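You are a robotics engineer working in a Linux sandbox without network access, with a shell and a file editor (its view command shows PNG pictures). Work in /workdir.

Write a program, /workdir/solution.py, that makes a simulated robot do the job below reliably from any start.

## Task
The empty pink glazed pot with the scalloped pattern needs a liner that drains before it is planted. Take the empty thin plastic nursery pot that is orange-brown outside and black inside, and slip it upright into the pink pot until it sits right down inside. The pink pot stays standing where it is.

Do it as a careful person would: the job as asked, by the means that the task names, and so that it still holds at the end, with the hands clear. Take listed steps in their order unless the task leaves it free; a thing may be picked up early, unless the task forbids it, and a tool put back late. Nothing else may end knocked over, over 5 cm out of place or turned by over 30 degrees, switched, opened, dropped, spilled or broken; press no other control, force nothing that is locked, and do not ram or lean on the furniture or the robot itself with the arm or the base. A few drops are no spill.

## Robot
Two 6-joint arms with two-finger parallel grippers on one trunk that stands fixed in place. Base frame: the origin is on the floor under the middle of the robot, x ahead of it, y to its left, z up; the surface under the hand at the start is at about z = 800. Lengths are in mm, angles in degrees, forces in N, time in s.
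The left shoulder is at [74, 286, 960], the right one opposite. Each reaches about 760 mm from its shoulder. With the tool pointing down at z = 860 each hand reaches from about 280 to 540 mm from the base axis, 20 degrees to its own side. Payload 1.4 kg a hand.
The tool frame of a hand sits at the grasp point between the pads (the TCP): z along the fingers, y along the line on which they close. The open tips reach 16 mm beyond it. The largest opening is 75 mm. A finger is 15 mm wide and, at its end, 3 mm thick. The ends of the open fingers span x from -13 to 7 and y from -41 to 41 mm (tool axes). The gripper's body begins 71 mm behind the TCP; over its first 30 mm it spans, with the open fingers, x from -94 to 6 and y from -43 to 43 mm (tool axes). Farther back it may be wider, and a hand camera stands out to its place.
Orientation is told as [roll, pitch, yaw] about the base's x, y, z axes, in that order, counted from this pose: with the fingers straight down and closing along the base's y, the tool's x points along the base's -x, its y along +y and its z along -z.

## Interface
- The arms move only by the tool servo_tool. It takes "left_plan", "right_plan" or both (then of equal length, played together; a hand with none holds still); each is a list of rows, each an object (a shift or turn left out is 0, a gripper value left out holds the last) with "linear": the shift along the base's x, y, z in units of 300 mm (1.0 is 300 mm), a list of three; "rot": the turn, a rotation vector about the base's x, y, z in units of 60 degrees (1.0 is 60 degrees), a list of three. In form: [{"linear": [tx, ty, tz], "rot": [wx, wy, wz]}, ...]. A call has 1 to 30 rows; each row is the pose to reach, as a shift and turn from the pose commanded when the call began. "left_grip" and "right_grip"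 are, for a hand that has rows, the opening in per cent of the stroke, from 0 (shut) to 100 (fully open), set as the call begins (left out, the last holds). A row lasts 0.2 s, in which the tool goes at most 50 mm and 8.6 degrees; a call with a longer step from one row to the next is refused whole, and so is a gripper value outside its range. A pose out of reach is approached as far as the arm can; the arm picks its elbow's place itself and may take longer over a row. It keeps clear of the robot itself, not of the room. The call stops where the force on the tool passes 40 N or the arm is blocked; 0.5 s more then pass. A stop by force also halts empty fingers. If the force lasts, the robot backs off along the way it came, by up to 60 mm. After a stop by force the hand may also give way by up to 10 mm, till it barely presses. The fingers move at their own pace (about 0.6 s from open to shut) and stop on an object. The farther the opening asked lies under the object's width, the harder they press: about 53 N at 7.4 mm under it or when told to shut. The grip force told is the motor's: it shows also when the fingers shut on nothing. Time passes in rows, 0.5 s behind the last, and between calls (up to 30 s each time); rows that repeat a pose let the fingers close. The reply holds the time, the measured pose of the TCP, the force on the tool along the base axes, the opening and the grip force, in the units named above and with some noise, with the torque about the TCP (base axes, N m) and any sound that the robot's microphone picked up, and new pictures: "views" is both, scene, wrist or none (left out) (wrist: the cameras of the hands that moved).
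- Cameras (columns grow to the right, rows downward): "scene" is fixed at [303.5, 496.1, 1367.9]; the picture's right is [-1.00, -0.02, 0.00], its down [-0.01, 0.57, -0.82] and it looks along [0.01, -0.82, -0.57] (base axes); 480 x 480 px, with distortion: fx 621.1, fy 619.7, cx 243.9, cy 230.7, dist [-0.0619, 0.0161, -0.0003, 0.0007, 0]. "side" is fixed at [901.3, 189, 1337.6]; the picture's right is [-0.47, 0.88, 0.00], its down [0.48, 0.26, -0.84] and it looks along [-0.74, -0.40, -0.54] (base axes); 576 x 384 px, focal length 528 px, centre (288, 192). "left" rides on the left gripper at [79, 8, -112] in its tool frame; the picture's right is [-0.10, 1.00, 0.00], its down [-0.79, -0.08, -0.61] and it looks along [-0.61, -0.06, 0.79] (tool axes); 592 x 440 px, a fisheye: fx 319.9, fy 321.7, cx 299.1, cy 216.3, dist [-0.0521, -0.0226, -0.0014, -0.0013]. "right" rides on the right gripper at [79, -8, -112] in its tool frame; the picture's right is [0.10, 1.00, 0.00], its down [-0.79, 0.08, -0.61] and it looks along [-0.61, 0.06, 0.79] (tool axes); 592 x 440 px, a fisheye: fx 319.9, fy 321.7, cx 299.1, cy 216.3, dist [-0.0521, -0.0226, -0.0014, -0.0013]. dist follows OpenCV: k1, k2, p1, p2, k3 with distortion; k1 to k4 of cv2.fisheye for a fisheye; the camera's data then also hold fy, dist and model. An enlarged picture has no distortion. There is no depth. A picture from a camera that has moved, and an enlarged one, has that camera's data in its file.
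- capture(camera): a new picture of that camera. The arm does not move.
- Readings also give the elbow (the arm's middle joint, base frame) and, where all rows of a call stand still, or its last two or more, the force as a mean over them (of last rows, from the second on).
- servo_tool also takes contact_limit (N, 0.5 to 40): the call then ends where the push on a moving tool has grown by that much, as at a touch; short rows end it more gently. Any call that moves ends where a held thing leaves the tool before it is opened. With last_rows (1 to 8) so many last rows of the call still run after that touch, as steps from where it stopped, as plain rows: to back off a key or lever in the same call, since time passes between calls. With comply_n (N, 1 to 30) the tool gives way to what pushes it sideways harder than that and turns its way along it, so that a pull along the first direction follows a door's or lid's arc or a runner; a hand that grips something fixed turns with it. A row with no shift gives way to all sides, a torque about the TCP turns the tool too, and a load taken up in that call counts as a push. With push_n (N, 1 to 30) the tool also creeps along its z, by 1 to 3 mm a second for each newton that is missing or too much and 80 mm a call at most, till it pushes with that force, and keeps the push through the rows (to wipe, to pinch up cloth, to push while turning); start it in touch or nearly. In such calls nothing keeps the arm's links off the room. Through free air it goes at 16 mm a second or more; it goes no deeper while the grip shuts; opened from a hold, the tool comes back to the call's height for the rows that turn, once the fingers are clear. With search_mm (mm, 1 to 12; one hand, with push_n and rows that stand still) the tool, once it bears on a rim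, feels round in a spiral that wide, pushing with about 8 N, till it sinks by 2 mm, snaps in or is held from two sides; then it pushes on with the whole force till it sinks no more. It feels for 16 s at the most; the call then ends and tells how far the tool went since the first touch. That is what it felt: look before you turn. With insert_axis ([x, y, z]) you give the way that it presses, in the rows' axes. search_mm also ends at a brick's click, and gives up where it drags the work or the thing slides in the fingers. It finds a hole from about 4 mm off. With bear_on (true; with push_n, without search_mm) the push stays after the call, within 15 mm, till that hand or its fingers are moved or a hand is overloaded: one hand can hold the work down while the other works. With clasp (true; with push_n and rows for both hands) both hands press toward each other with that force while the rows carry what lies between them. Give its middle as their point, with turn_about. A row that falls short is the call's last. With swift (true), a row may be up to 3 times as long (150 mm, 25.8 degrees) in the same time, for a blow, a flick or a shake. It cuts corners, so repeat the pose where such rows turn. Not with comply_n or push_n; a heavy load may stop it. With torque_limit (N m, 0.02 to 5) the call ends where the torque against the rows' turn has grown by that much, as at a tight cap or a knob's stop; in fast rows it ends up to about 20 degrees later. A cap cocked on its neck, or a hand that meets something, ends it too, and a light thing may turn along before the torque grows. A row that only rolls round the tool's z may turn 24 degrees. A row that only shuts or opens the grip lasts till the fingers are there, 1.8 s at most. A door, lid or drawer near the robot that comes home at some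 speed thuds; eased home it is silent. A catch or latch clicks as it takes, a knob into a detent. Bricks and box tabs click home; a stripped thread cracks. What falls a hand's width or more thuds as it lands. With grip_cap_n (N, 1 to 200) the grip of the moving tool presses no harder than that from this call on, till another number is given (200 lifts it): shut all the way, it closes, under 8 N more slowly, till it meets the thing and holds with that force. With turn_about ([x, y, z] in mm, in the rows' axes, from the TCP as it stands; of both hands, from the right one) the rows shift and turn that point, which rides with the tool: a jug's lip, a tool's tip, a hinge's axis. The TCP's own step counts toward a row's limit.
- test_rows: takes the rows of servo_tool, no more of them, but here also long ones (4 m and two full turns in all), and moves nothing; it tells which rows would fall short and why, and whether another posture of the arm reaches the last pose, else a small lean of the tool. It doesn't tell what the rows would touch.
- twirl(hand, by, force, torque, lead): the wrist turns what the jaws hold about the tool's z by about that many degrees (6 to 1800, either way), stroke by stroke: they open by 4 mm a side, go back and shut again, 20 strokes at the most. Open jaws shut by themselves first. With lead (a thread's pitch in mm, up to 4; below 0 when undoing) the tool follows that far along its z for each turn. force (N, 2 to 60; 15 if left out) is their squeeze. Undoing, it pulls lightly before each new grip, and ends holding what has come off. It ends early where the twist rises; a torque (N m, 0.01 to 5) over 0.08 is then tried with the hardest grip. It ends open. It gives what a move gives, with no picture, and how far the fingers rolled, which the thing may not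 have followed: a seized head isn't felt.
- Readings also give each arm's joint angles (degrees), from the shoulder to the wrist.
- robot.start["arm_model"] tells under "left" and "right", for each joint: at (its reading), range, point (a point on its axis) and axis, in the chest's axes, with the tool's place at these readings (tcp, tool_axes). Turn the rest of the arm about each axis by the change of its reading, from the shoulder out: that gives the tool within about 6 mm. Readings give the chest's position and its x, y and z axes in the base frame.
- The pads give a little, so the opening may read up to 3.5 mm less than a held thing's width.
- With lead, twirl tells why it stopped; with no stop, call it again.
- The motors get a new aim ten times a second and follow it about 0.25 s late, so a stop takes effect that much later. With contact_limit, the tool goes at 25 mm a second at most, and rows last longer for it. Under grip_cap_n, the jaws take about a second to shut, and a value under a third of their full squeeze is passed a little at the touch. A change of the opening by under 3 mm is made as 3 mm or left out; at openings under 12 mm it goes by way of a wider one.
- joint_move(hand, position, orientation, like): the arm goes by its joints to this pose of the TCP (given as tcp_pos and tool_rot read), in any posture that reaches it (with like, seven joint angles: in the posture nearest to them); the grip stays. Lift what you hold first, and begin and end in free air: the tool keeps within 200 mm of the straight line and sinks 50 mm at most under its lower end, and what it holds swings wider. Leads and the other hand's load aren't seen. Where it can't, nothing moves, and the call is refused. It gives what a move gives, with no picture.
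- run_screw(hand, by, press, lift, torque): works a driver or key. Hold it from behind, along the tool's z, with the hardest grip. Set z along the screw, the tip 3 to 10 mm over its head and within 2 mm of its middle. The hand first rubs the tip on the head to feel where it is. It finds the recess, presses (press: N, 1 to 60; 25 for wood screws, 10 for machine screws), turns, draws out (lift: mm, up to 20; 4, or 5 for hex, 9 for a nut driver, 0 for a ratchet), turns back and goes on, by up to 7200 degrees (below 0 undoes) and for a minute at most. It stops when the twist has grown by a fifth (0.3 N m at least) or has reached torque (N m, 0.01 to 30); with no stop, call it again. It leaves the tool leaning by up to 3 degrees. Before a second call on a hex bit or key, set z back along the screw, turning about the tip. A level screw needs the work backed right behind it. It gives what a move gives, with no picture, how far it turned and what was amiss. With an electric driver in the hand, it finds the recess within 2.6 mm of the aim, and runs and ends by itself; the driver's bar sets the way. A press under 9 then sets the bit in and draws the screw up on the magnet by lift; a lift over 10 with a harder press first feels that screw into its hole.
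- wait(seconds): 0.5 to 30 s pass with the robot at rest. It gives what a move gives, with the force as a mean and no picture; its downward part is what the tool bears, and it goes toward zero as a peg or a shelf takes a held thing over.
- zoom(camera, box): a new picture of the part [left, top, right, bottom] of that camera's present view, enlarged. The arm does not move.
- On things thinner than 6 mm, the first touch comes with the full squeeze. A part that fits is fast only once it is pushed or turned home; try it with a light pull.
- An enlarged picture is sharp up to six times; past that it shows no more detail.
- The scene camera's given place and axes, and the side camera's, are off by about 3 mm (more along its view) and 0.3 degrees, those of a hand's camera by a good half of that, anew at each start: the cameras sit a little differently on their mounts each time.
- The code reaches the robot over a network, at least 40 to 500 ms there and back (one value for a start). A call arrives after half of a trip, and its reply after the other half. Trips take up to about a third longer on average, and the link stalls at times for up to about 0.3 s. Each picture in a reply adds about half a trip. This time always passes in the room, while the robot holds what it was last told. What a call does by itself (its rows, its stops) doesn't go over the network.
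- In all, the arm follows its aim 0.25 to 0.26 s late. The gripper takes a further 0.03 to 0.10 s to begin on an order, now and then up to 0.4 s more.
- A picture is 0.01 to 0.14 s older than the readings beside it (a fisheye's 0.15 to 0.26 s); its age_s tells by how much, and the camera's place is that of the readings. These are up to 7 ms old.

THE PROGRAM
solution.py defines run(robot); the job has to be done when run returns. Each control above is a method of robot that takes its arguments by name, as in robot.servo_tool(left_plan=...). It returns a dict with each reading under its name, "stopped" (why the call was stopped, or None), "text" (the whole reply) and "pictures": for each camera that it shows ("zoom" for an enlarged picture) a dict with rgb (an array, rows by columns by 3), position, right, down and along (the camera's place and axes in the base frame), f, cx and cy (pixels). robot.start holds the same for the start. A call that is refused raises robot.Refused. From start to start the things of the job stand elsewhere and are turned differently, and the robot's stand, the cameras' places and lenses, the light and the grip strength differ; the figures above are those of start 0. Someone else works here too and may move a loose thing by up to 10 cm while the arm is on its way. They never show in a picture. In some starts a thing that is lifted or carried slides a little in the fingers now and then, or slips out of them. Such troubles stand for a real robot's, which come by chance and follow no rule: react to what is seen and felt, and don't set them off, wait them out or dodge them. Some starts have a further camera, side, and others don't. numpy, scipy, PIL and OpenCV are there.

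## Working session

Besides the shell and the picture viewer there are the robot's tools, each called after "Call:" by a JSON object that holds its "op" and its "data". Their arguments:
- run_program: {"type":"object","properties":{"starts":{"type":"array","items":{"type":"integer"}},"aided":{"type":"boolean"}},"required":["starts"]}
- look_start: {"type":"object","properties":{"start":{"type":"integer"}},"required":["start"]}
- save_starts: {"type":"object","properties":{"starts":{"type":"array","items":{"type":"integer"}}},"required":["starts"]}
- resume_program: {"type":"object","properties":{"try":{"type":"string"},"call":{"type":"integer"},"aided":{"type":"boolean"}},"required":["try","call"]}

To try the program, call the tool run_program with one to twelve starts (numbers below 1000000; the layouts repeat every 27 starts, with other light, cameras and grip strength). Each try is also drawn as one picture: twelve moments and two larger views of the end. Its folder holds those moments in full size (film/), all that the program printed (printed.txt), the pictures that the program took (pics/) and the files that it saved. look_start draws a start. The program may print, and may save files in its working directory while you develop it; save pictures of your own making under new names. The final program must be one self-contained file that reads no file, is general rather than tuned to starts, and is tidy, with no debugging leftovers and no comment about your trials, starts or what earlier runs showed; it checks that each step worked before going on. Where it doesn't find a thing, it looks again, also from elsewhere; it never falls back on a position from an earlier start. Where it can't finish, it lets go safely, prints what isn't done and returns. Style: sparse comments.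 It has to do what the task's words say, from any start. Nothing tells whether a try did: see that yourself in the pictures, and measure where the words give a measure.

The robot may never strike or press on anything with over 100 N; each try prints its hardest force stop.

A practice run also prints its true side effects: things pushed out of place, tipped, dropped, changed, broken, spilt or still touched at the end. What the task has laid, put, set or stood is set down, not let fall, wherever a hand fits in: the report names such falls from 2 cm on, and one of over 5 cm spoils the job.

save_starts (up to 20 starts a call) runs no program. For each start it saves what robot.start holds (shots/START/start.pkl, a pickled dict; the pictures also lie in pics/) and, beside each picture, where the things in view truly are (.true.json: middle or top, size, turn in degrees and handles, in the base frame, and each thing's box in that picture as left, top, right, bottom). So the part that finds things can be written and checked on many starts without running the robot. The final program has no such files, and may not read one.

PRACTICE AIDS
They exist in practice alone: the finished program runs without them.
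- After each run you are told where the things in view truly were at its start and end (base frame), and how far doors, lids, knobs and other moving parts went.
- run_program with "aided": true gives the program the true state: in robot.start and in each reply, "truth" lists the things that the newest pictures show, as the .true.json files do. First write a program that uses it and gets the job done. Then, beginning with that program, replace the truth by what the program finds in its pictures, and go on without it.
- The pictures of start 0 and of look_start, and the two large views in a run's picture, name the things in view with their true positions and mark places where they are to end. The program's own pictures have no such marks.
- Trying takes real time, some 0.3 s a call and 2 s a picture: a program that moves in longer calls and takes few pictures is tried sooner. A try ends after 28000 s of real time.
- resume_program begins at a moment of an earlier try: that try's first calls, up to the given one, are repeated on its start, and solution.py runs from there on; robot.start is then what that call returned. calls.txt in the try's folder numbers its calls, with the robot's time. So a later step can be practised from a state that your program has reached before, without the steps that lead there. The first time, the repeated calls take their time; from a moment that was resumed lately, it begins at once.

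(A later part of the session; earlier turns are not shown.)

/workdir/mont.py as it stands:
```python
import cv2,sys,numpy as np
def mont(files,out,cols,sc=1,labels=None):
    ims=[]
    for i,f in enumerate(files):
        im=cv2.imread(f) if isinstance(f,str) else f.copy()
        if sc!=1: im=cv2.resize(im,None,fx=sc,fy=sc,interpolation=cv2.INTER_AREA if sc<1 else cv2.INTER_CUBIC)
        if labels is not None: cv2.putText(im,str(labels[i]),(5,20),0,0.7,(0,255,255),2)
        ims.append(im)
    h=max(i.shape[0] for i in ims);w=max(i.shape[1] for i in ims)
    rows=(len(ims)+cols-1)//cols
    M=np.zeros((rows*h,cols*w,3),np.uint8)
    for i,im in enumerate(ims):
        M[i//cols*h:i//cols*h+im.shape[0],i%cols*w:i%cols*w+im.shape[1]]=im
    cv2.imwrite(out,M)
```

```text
    left [545.5 187.  999. ] off [ 1.1 -0.2 69.6] [ 0.4  0.1 -0.2] F [-3.8, 0.5, -2.3] w 6.7 11.7 stopped in row 1 (left hand): the force on the tool changed by as much as was asked; the commanded pose now lies on the row's line, as far along as the tool got 
half 23.2 [([543.0, 147.0, 990.0], 13), ([529.0, 139.0, 858.0], 0)]
    left [545.5 187.  927. ] off [  1.1  -0.1 141.3] [ 0.4  0.1 -0.2] F [-1.3, -1.8, -3.1] w 6.7 11.9 stopped in row 1 (left hand): the force on the tool changed by as much as was asked; the commanded pose now lies on the row's line, as far along as the tool got 
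in 24.7 [([542.0, 147.0, 990.0], 13), ([529.0, 139.0, 858.0], 0)]
    left [ 546.6  186.9 1068.3] off [-0.2 -0.8 -0.5] [ 0.   0.1 -0.1] F [-0.5, -0.2, -0.2] w 29.6 0.1  
    left [545.5 187.  989. ] off [-1.2 -0.7 -5.9] [0.2 0.7 0. ] F [7.1, -1.8, 1.5] w 29.6 0.0  
up 28.7 [([517.0, 133.0, 938.0], 41), ([529.0, 139.0, 858.0], 0)]

start 10: the program ran to its end; ended at 35 s after 37 calls; force stops 0; side effects: none; picture: runs/004_start10/film.png
truly, at the start (base frame, mm): brown nursery pot middle [449.0, -55.0, 859.0], turned 174.0 degrees; pink pot top [460.0, 219.0, 808.0], turned -103.0 degrees; glazed pot middle [460.0, 219.0, 858.0], turned -103.0 degrees; tool drawer middle [516.0, 100.0, 705.0], slid to 0.0 (shut 0.0, open 320.0); cloth drawer middle [517.0, -433.0, 705.0], slid to 0.0 (shut 0.0, open 320.0); cocoon plant leaf middle [628.0, 22.0, 805.0], turned 40.0 degrees; cocoon plant leaf middle [683.0, 91.0, 805.0], turned -70.0 degrees; pebble cup middle [675.0, -445.0, 838.0], turned -90.0 degrees; sprung prong of the tweezer spoon middle [665.0, 311.0, 805.0], turned to -0.0 degrees (shut 0.0, open 15.0)
truly, at the end (base frame, mm): brown nursery pot middle [462.0, 220.0, 868.0], turned -148.0 degrees; pink pot top [457.0, 223.0, 808.0], turned -108.0 degrees; glazed pot middle [457.0, 223.0, 858.0], turned -108.0 degrees; sprung prong of the tweezer spoon middle [665.0, 311.0, 805.0], turned to -0.0 degrees (shut 0.0, open 15.0); tweezer spoon middle [681.0, 335.0, 805.0], turned 70.0 degrees; tool drawer middle [516.0, 100.0, 705.0], slid to 0.0 (shut 0.0, open 320.0); cocoon plant leaf middle [683.0, 91.0, 805.0], turned -70.0 degrees; cocoon plant leaf middle [628.0, 22.0, 805.0], turned 40.0 degrees; fertiliser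 saucer middle [725.0, 490.0, 809.0], turned -90.0 degrees; cloth drawer middle [517.0, -433.0, 705.0], slid to 0.0 (shut 0.0, open 320.0); cocoon plant leaf middle [672.0, -53.0, 805.0], turned -140.0 degrees; pebble cup middle [675.0, -445.0, 838.0], turned -90.0 degrees
truly, parts that move: tool drawer slides from 0 (shut) to 320 (open) mm: 0 at the start, 0 to 0 on the way, 0 at the end; cloth drawer slides from 0 (shut) to 320 (open) mm: 0 at the start, 0 to 0 on the way, 0 at the end; sprung prong of the tweezer spoon turns from 0 (shut) to 15 (open) degrees: -0 at the start, -0 to -0 on the way, -0 at the end; label drawer slides from 0 (shut) to 320 (open) mm: 0 at the start, 0 to 0 on the way, 0 at the end
    right [ 260. -450. 1000.] off [ 1.9  0.4 -0.3] [-0.2  0.2 -0.2] F [5.2, -1.1, 1.2] w 74.9 0.1  
side 1 depth 14 cap 15.0 lean 29.999999999999996
    left [483.2 -17.5 976. ] off [-0.6  4.9  2.4] [0.1 0.  0.6] F [-6.3, 4.2, -2.4] w 45.0 0.2  
hover 3.8 [([449.0, -55.0, 859.0], 0), ([460.0, 219.0, 858.0], 0)]
    left [483.2 -17.5 921. ] off [ 0.9  2.9 -3.5] [0.4 0.4 0.6] F [3.9, -2.4, 1.4] w 45.0 0.1  
    left [482.5 -19.8 923.8] off [ 0.5  3.7 -5.2] [0.4 0.4 0.4] F [-2.5, 1.3, -1.5] w 45.0 0.0  
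    left [482.7 -20.9 925.7] off [ 0.7  4.  -5.2] [0.3 0.3 0.4] F [-1.9, 1.6, -2.9] w 45.0 0.1  
down 8.2 [([449.0, -55.0, 859.0], 0), ([460.0, 219.0, 858.0], 0)]
    left [482.7 -20.9 925.7] off [-0.1  2.6 -4.3] [0.3 0.2 0.2] F [-1.6, 2.0, 0.0] w 7.5 31.8  
shut 12.8 [([453.0, -62.0, 862.0], 3), ([460.0, 219.0, 858.0], 0)]
    left [483.2 -17.5 951. ] off [-1.5  1.  -6.8] [0.5 0.4 0.3] F [0.5, 0.2, -1.1] w 7.5 31.6  
lift 14.2 [([451.0, -61.0, 885.0], 3), ([460.0, 219.0, 858.0], 0)]
    left [479.6 112.9 950.1] off [-0.4 -1.8 -4. ] [0.4 0.7 0.1] F [4.6, -2.6, 0.7] w 7.5 31.4  
    left [ 479.6  112.9 1065.1] off [-1.  -0.2 -0.2] [ 0.  -0.2  0.1] F [-6.4, 1.7, -4.2] w 7.5 31.1  
high 18.9 [([458.0, 61.0, 1008.0], 3), ([460.0, 219.0, 858.0], 0)]
    left [ 470.1  268.8 1069. ] off [ 0.5 -0.7 -5.1] [0.2 0.6 0.2] F [7.3, -0.4, 4.4] w 7.5 31.5  
over 22.0 [([467.0, 214.0, 1008.0], 3), ([460.0, 219.0, 858.0], 0)]
    left [470.1 268.8 999. ] off [-0.9 -0.1 -3.9] [0.3 0.9 0.3] F [4.7, -0.9, 0.9] w 7.5 31.6  
half 26.2 [([466.0, 215.0, 939.0], 3), ([460.0, 219.0, 858.0], 0)]
    left [470.1 268.8 927. ] off [-0.5  0.1  4.3] [ 0.2 -0.4  0.2] F [0.4, -0.3, 1.7] w 6.5 25.9  
in 30.4 [([467.0, 215.0, 871.0], 3), ([460.0, 219.0, 858.0], 0)]
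    left [470.1 268.8 927. ] off [-1.4 -7.1  4.3] [-1.6 -0.2 -0.6] F [-0.6, -1.4, 1.6] w 30.4 0.0  
    left [470.1 268.8 989. ] off [-1.3 -3.6 -8.6] [-0.6  1.  -0. ] F [-0.4, -0.3, -3.2] w 30.4 0.1  
up 34.2 [([462.0, 220.0, 868.0], 0), ([457.0, 223.0, 858.0], 0)]

start 12: the program ran to its end; ended at 47 s after 35 calls; force stops 0; side effects: none; picture: runs/004_start12/film.png
truly, at the start (base frame, mm): brown nursery pot middle [418.0, -117.0, 859.0], turned 56.0 degrees; glazed pot middle [413.0, 93.0, 858.0], turned -81.0 degrees; tool drawer middle [516.0, 50.0, 705.0], slid to 0.0 (shut 0.0, open 320.0); cocoon plant leaf middle [628.0, -28.0, 805.0], turned 40.0 degrees; shrivelled leaf middle [643.0, -182.0, 803.0], turned -55.0 degrees
truly, at the end (base frame, mm): brown nursery pot middle [417.0, 96.0, 867.0], turned 69.0 degrees; pink pot top [413.0, 93.0, 808.0], turned -81.0 degrees; glazed pot middle [413.0, 93.0, 858.0], turned -81.0 degrees; tool drawer middle [516.0, 50.0, 705.0], slid to 0.0 (shut 0.0, open 320.0); sprung prong of the tweezer spoon middle [665.0, 261.0, 805.0], turned to -0.0 degrees (shut 0.0, open 15.0); cocoon plant leaf middle [628.0, -28.0, 805.0], turned 40.0 degrees; cocoon plant leaf middle [683.0, 41.0, 805.0], turned -70.0 degrees; tweezer spoon middle [681.0, 285.0, 805.0], turned 70.0 degrees; cocoon plant leaf middle [672.0, -103.0, 805.0], turned -140.0 degrees; cloth drawer middle [517.0, -483.0, 705.0], slid to 0.0 (shut 0.0, open 320.0); shrivelled leaf middle [643.0, -182.0, 803.0], turned -55.0 degrees; fertiliser saucer middle [725.0, 440.0, 809.0], turned -90.0 degrees
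truly, parts that move: tool drawer slides from 0 (shut) to 320 (open) mm: 0 at the start, 0 to 0 on the way, 0 at the end; cloth drawer slides from 0 (shut) to 320 (open) mm: 0 at the start, 0 to 0 on the way, 0 at the end; sprung prong of the tweezer spoon turns from 0 (shut) to 15 (open) degrees: -0 at the start, -0 to -0 on the way, -0 at the end
    right [ 260. -450. 1000.] off [-5.9  1.1  0.2] [-0.1  0.4 -0.4] F [-1.9, 0.8, -2.0] w 75.0 0.1  
side 1 depth 22 cap 15.0 lean 35.0
    left [456.5 -83.9 968. ] off [-3.6  2.6  2.1] [ 0.1 -0.2  0.4] F [-5.9, 4.9, -2.6] w 44.9 0.2  
hover 5.7 [([418.0, -117.0, 859.0], 0), ([413.0, 93.0, 858.0], 0)]
    left [456.5 -83.9 913. ] off [-0.7 -0.2 -1.3] [ 0.3 -0.1  0.4] F [2.6, -2.5, 1.3] w 44.9 0.0  
down 9.7 [([418.0, -116.0, 859.0], 0), ([413.0, 93.0, 858.0], 0)]
    left [456.5 -83.9 913. ] off [-1.8 -0.7 -1.4] [ 0.2  0.1 -0.1] F [-0.9, 0.4, -1.0] w 8.4 34.9  
shut 14.9 [([424.0, -103.0, 861.0], 2), ([413.0, 93.0, 858.0], 0)]
    left [456.5 -83.9 943. ] off [-1.3 -0.7  1.4] [-0.1 -0.1 -0.1] F [1.2, -1.1, 1.2] w 8.4 35.4  
lift 17.2 [([425.0, -104.0, 893.0], 2), ([413.0, 93.0, 858.0], 0)]
    left [452.5 -21.1 942.4] off [-1.  -0.6 -6.9] [ 0.7  0.8 -0. ] F [4.1, -3.5, 1.2] w 8.4 35.1  
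    left [ 452.5  -21.1 1057.4] off [-0.6  0.3 -1.6] [ 0.  -0.1 -0. ] F [-8.4, 5.1, -5.2] w 8.4 34.6  
high 23.4 [([422.0, -45.0, 1005.0], 1), ([413.0, 93.0, 858.0], 0)]
    left [ 438.7  136.8 1061. ] off [-0.7  0.  -4.6] [0.7 0.8 0. ] F [3.7, -1.3, 3.0] w 8.4 34.8  
over 28.1 [([415.0, 102.0, 1006.0], 2), ([413.0, 93.0, 858.0], 0)]
    left [438.7 136.8 991. ] off [-0.5  0.3 -4.3] [0.7 0.9 0.1] F [4.7, -1.7, 1.7] w 8.4 34.6  
half 33.9 [([415.0, 102.0, 936.0], 1), ([413.0, 93.0, 858.0], 0)]
    left [438.7 136.8 919. ] off [-0.6 -1.6 26.2] [-0.5 -0.5 -0.1] F [-2.2, -0.1, -0.9] w 8.4 34.7 stopped in row 7 (left hand): the force on the tool changed by as much as was asked; the commanded pose now lies on the row's line, as far along as the tool got 
in 39.4 [([416.0, 99.0, 895.0], 2), ([413.0, 93.0, 858.0], 0)]
    left [438.1 135.2 945.2] off [-0.1  0.4  0. ] [ 0.   0.1 -0. ] F [-2.2, 1.0, -1.2] w 30.4 0.1  
    left [438.7 136.8 981. ] off [-2.2  0.8 -5. ] [ 0.5  1.  -0. ] F [-2.4, 0.3, -2.6] w 30.4 0.0  
up 44.7 [([417.0, 96.0, 867.0], 0), ([413.0, 93.0, 858.0], 0)]

start 13: the program ran to its end; ended at 29 s after 37 calls; force stops 0; side effects: spare nursery is still touched; picture: runs/004_start13/film.png
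truly, at the start (base frame, mm): brown nursery pot middle [412.0, -48.0, 859.0], turned 133.0 degrees; glazed pot middle [474.0, 120.0, 858.0], turned 18.0 degrees; tool drawer middle [516.0, 100.0, 705.0], slid to 0.0 (shut 0.0, open 320.0); cocoon plant leaf middle [628.0, 22.0, 805.0], turned 40.0 degrees; shrivelled leaf middle [643.0, -132.0, 803.0], turned -55.0 degrees; cocoon plant leaf middle [683.0, 91.0, 805.0], turned -70.0 degrees; cocoon plant leaf middle [672.0, -53.0, 805.0], turned -140.0 degrees; cream glazed pot middle [675.0, -285.0, 858.0], turned -90.0 degrees; sprung prong of the tweezer spoon middle [665.0, 311.0, 805.0], turned to -0.0 degrees (shut 0.0, open 15.0)
truly, at the end (base frame, mm): brown nursery pot middle [465.0, 99.0, 975.0], turned 158.0 degrees; pink pot top [474.0, 120.0, 808.0], turned 18.0 degrees; glazed pot middle [474.0, 120.0, 858.0], turned 18.0 degrees; cocoon plant leaf middle [628.0, 22.0, 805.0], turned 40.0 degrees; tool drawer middle [516.0, 100.0, 705.0], slid to 0.0 (shut 0.0, open 320.0); cocoon plant leaf middle [683.0, 91.0, 805.0], turned -70.0 degrees; cocoon plant leaf middle [672.0, -53.0, 805.0], turned -140.0 degrees; shrivelled leaf middle [643.0, -132.0, 803.0], turned -55.0 degrees; sprung prong of the tweezer spoon middle [665.0, 311.0, 805.0], turned to -0.0 degrees (shut 0.0, open 15.0); cloth drawer middle [517.0, -433.0, 705.0], slid to 0.0 (shut 0.0, open 320.0); tweezer spoon middle [681.0, 335.0, 805.0], turned 70.0 degrees; cream glazed pot middle [675.0, -285.0, 858.0], turned -90.0 degrees
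truly, parts that move: tool drawer slides from 0 (shut) to 320 (open) mm: 0 at the start, 0 to 0 on the way, 0 at the end; sprung prong of the tweezer spoon turns from 0 (shut) to 15 (open) degrees: -0 at the start, -0 to -0 on the way, -0 at the end; cloth drawer slides from 0 (shut) to 320 (open) mm: 0 at the start, 0 to 0 on the way, 0 at the end
    right [ 260. -450. 1000.] off [-2.6 -0.7  1.3] [-0.5  0.2 -0.3] F [-2.0, 2.5, -1.5] w 75.1 0.0  
side -1 depth 22 cap 200.0 lean 29.999999999999996
    left [376.3 -84.1 968. ] off [-1.9 -0.3  3.4] [-0.7  0.1  0.3] F [2.5, -2.2, 1.9] w 45.1 0.0  
hover 5.4 [([412.0, -48.0, 859.0], 0), ([474.0, 120.0, 858.0], 0)]
    left [376.3 -84.1 913. ] off [-1.1  0.3  5.7] [-0.8 -0.1  0.3] F [0.3, 0.3, 1.6] w 45.1 0.0  
    left [377.2 -84.3 908.4] off [-0.9 -1.   7.6] [-1.  -0.3  0.2] F [0.2, -0.1, 1.6] w 45.1 0.0  
    left [377.2 -83.4 906. ] off [-0.8 -0.7  6.7] [-0.9 -0.3  0.2] F [-0.4, 0.3, 2.3] w 45.1 0.0  
down 9.7 [([412.0, -48.0, 859.0], 0), ([474.0, 120.0, 858.0], 0)]
    left [377.2 -83.4 906. ] off [-1.2 -0.3  3.7] [-0.6 -0.   0.1] F [-3.0, 4.5, -1.0] w 8.9 50.7  
shut 12.1 [([410.0, -49.0, 861.0], 2), ([474.0, 120.0, 858.0], 0)]
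    left [376.3 -84.1 943. ] off [-1.4  0.6 -4.8] [ 0.1  0.5 -0. ] F [2.1, -2.8, -0.6] w 8.4 51.3  
lift 13.7 [([397.0, -62.0, 868.0], 16), ([474.0, 120.0, 858.0], 0)]
    left [388.4 -58.7 942.7] off [-2.  -3.5 -5. ] [-0.2  0.6 -0.5] F [2.4, -4.3, 0.4] w 8.4 51.0  
    left [ 388.4  -58.7 1057.7] off [-1.3  0.5  0.7] [-0.7  0.1 -0.2] F [-4.1, 5.3, -4.4] w 8.1 51.3  
high 17.4 [([407.0, -39.0, 989.0], 16), ([474.0, 120.0, 858.0], 0)]
    left [ 453.8   73.4 1061. ] off [-1.1 -2.3 -7.8] [ 0.3  1.  -0.2] F [5.9, -3.5, 4.4] w 8.1 50.9  
over 20.3 [([464.0, 97.0, 984.0], 16), ([474.0, 120.0, 858.0], 0)]
    left [453.8  73.4 991. ] off [-5.3  2.6 52.8] [-0.7 -1.9  0.1] F [-3.2, 1.5, -2.1] w 8.1 50.6 stopped in row 5 (left hand): the force on the tool changed by as much as was asked; the commanded pose now lies on the row's line, as far along as the tool got 
half 23.4 [([464.0, 102.0, 976.0], 16), ([474.0, 120.0, 858.0], 0)]
    left [453.8  73.4 919. ] off [ -4.4   1.9 123.7] [-0.8 -2.   0.1] F [-1.7, 2.0, -1.5] w 8.1 50.9 stopped in row 1 (left hand): the force on the tool changed by as much as was asked; the commanded pose now lies on the row's line, as far along as the tool got 
in 24.9 [([465.0, 101.0, 975.0], 16), ([474.0, 120.0, 858.0], 0)]
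    left [ 449.4   75.3 1042.7] off [ 0.  -0.3  2.3] [-0.2  0.1 -0.1] F [-3.6, 3.3, -2.9] w 30.2 0.0  
    left [453.8  73.4 981. ] off [-1.7 -1.2  8.4] [-0.3 -0.6 -0.1] F [0.5, -1.1, 0.9] w 30.2 0.1  
up 28.6 [([465.0, 99.0, 975.0], 9), ([474.0, 120.0, 858.0], 0)]

start 15: the program ran to its end; ended at 26 s after 37 calls; force stops 0; side effects: none; picture: runs/004_start15/film.png
truly, at the start (base frame, mm): brown nursery pot middle [439.0, -81.0, 859.0], turned -51.0 degrees; pink pot top [473.0, 141.0, 808.0], turned 67.0 degrees; glazed pot middle [473.0, 141.0, 858.0], turned 67.0 degrees; cloth drawer middle [467.0, -483.0, 705.0], slid to 0.0 (shut 0.0, open 320.0); pebble cup middle [625.0, -495.0, 838.0], turned -90.0 degrees; tool drawer middle [466.0, 50.0, 705.0], slid to 0.0 (shut 0.0, open 320.0); cream glazed pot middle [625.0, -335.0, 858.0], turned -90.0 degrees; cocoon plant leaf middle [578.0, -28.0, 805.0], turned 40.0 degrees
truly, at the end (base frame, mm): brown nursery pot middle [476.0, 140.0, 867.0], turned -23.0 degrees; pink pot top [473.0, 141.0, 808.0], turned 67.0 degrees; glazed pot middle [473.0, 141.0, 858.0], turned 67.0 degrees; cocoon plant leaf middle [578.0, -28.0, 805.0], turned 40.0 degrees; cocoon plant leaf middle [633.0, 41.0, 805.0], turned -70.0 degrees; tool drawer middle [466.0, 50.0, 705.0], slid to 0.0 (shut 0.0, open 320.0); sprung prong of the tweezer spoon middle [615.0, 261.0, 805.0], turned to -0.0 degrees (shut 0.0, open 15.0); cocoon plant leaf middle [622.0, -103.0, 805.0], turned -140.0 degrees; tweezer spoon middle [631.0, 285.0, 805.0], turned 70.0 degrees; shrivelled leaf middle [593.0, -182.0, 803.0], turned -55.0 degrees; cloth drawer middle [467.0, -483.0, 705.0], slid to 0.0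 (shut 0.0, open 320.0); pebble cup middle [625.0, -495.0, 838.0], turned -90.0 degrees; cream glazed pot middle [625.0, -335.0, 858.0], turned -90.0 degrees; fertiliser saucer middle [675.0, 440.0, 809.0], turned -90.0 degrees
truly, parts that move: cloth drawer slides from 0 (shut) to 320 (open) mm: 0 at the start, 0 to 0 on the way, 0 at the end; tool drawer slides from 0 (shut) to 320 (open) mm: 0 at the start, 0 to 0 on the way, 0 at the end; sprung prong of the tweezer spoon turns from 0 (shut) to 15 (open) degrees: -0 at the start, -0 to -0 on the way, -0 at the end
    right [ 260. -450. 1000.] off [ 0.7 -1.6 -1.5] [-0.1  0.2  0.1] F [3.5, -2.0, 0.9] w 75.1 0.1  
side -1 depth 14 cap 200.0 lean 29.999999999999996
    left [ 403.  -116.8  976. ] off [0.5 1.7 3.6] [-0.1  0.3  0.6] F [-4.5, 8.1, -2.6] w 45.1 0.1  
hover 4.2 [([439.0, -81.0, 859.0], 0), ([473.0, 141.0, 858.0], 0)]
    left [ 403.  -116.8  921. ] off [-0.2  0.9 -6.9] [0.7 0.8 0.4] F [4.7, -5.2, 1.0] w 45.1 0.1  
    left [ 403.2 -117.5  926.5] off [-0.3  1.5 -9.2] [0.7 0.8 0.4] F [-3.5, 4.1, -3.2] w 45.1 0.0  
    left [ 403.3 -118.2  929.5] off [-0.2  1.5 -9.3] [0.5 0.7 0.4] F [-0.5, 0.7, -2.5] w 45.1 0.0  
down 8.3 [([439.0, -81.0, 859.0], 0), ([473.0, 141.0, 858.0], 0)]
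    left [ 403.3 -118.2  929.5] off [-0.3  1.4 -7.9] [0.4 0.5 0.1] F [2.6, -3.7, 0.6] w 8.9 50.1  
shut 10.8 [([437.0, -78.0, 862.0], 2), ([473.0, 141.0, 858.0], 0)]
    left [ 403.  -116.8  951. ] off [-0.3  1.  -9.1] [0.5 0.5 0.2] F [-3.1, 6.5, -5.0] w 8.9 49.9  
lift 12.2 [([437.0, -78.0, 883.0], 2), ([473.0, 141.0, 858.0], 0)]
    left [418.9 -47.2 950.3] off [-1.  -2.2 -6.5] [ 0.7  0.7 -0.4] F [3.2, -4.8, 0.3] w 8.9 50.1  
    left [ 418.9  -47.2 1065.3] off [-1.2 -0.  -7.5] [-0.1 -0.1 -0.3] F [1.0, -1.1, 2.5] w 8.9 50.1  
high 16.1 [([446.0, -9.0, 998.0], 2), ([473.0, 141.0, 858.0], 0)]
    left [ 454.8   93.6 1069. ] off [ -1.6  -1.1 -15.4] [ 0.2  0.7 -0.1] F [4.3, -4.0, 3.1] w 8.6 49.9  
over 18.9 [([473.0, 137.0, 998.0], 4), ([473.0, 141.0, 858.0], 0)]
    left [454.8  93.6 999. ] off [-2.9  1.3 34.5] [0.4 1.1 0. ] F [-1.6, 0.5, -1.4] w 8.6 50.8 stopped in row 3 (left hand): the force on the tool changed by as much as was asked; the commanded pose now lies on the row's line, as far along as the tool got 
half 21.1 [([471.0, 140.0, 978.0], 4), ([473.0, 141.0, 858.0], 0)]
    left [454.8  93.6 927. ] off [ -2.3   0.8 104.1] [0.3 0.8 0. ] F [3.5, -1.9, 1.6] w 8.6 49.9 stopped in row 1 (left hand): the force on the tool changed by as much as was asked; the commanded pose now lies on the row's line, as far along as the tool got 
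in 22.4 [([472.0, 140.0, 975.0], 4), ([473.0, 141.0, 858.0], 0)]
    left [ 452.5   94.4 1031.1] off [ 0.7  0.1 -0.8] [-0.2 -0.2  0.1] F [2.8, -2.7, 1.3] w 29.7 0.1  
    left [454.8  93.6 989. ] off [ 0.5 -0.9 -1.2] [-0.  -0.2  0.1] F [4.2, -3.2, 2.1] w 29.7 0.0  
up 25.8 [([476.0, 140.0, 867.0], 0), ([473.0, 141.0, 858.0], 0)]
```

```bash
cd /workdir; python3 -c "
import pickle
from mont import *
ims=[];lab=[]
for s in (13,9,6):
  L=pickle.load(open(f'runs/004_start{s}/log.pkl','rb'))
  for t,h,r,rs,T in L:
    if t in('shut','high'): ims.append(rs[h]['pictures'][h]['rgb'][:300,100:,::-1]);lab.append(f'{s} {t}')
    if t=='high': ims.append(cv2.resize(rs['scene']['pictures']['zoom']['rgb'][...,::-1],(300,300)));lab.append('')
mont(ims,'v/a.png',3,1,lab)
"; cat runs/004_start13/calls.txt | cut -c1-150 | sed -n 12,18p
```

```text
12 13.7 s servo_tool
13 13.8 s capture
14 13.9 s zoom
15 14.1 s zoom
16 15.4 s servo_tool
17 17.4 s servo_tool
18 17.5 s capture
```

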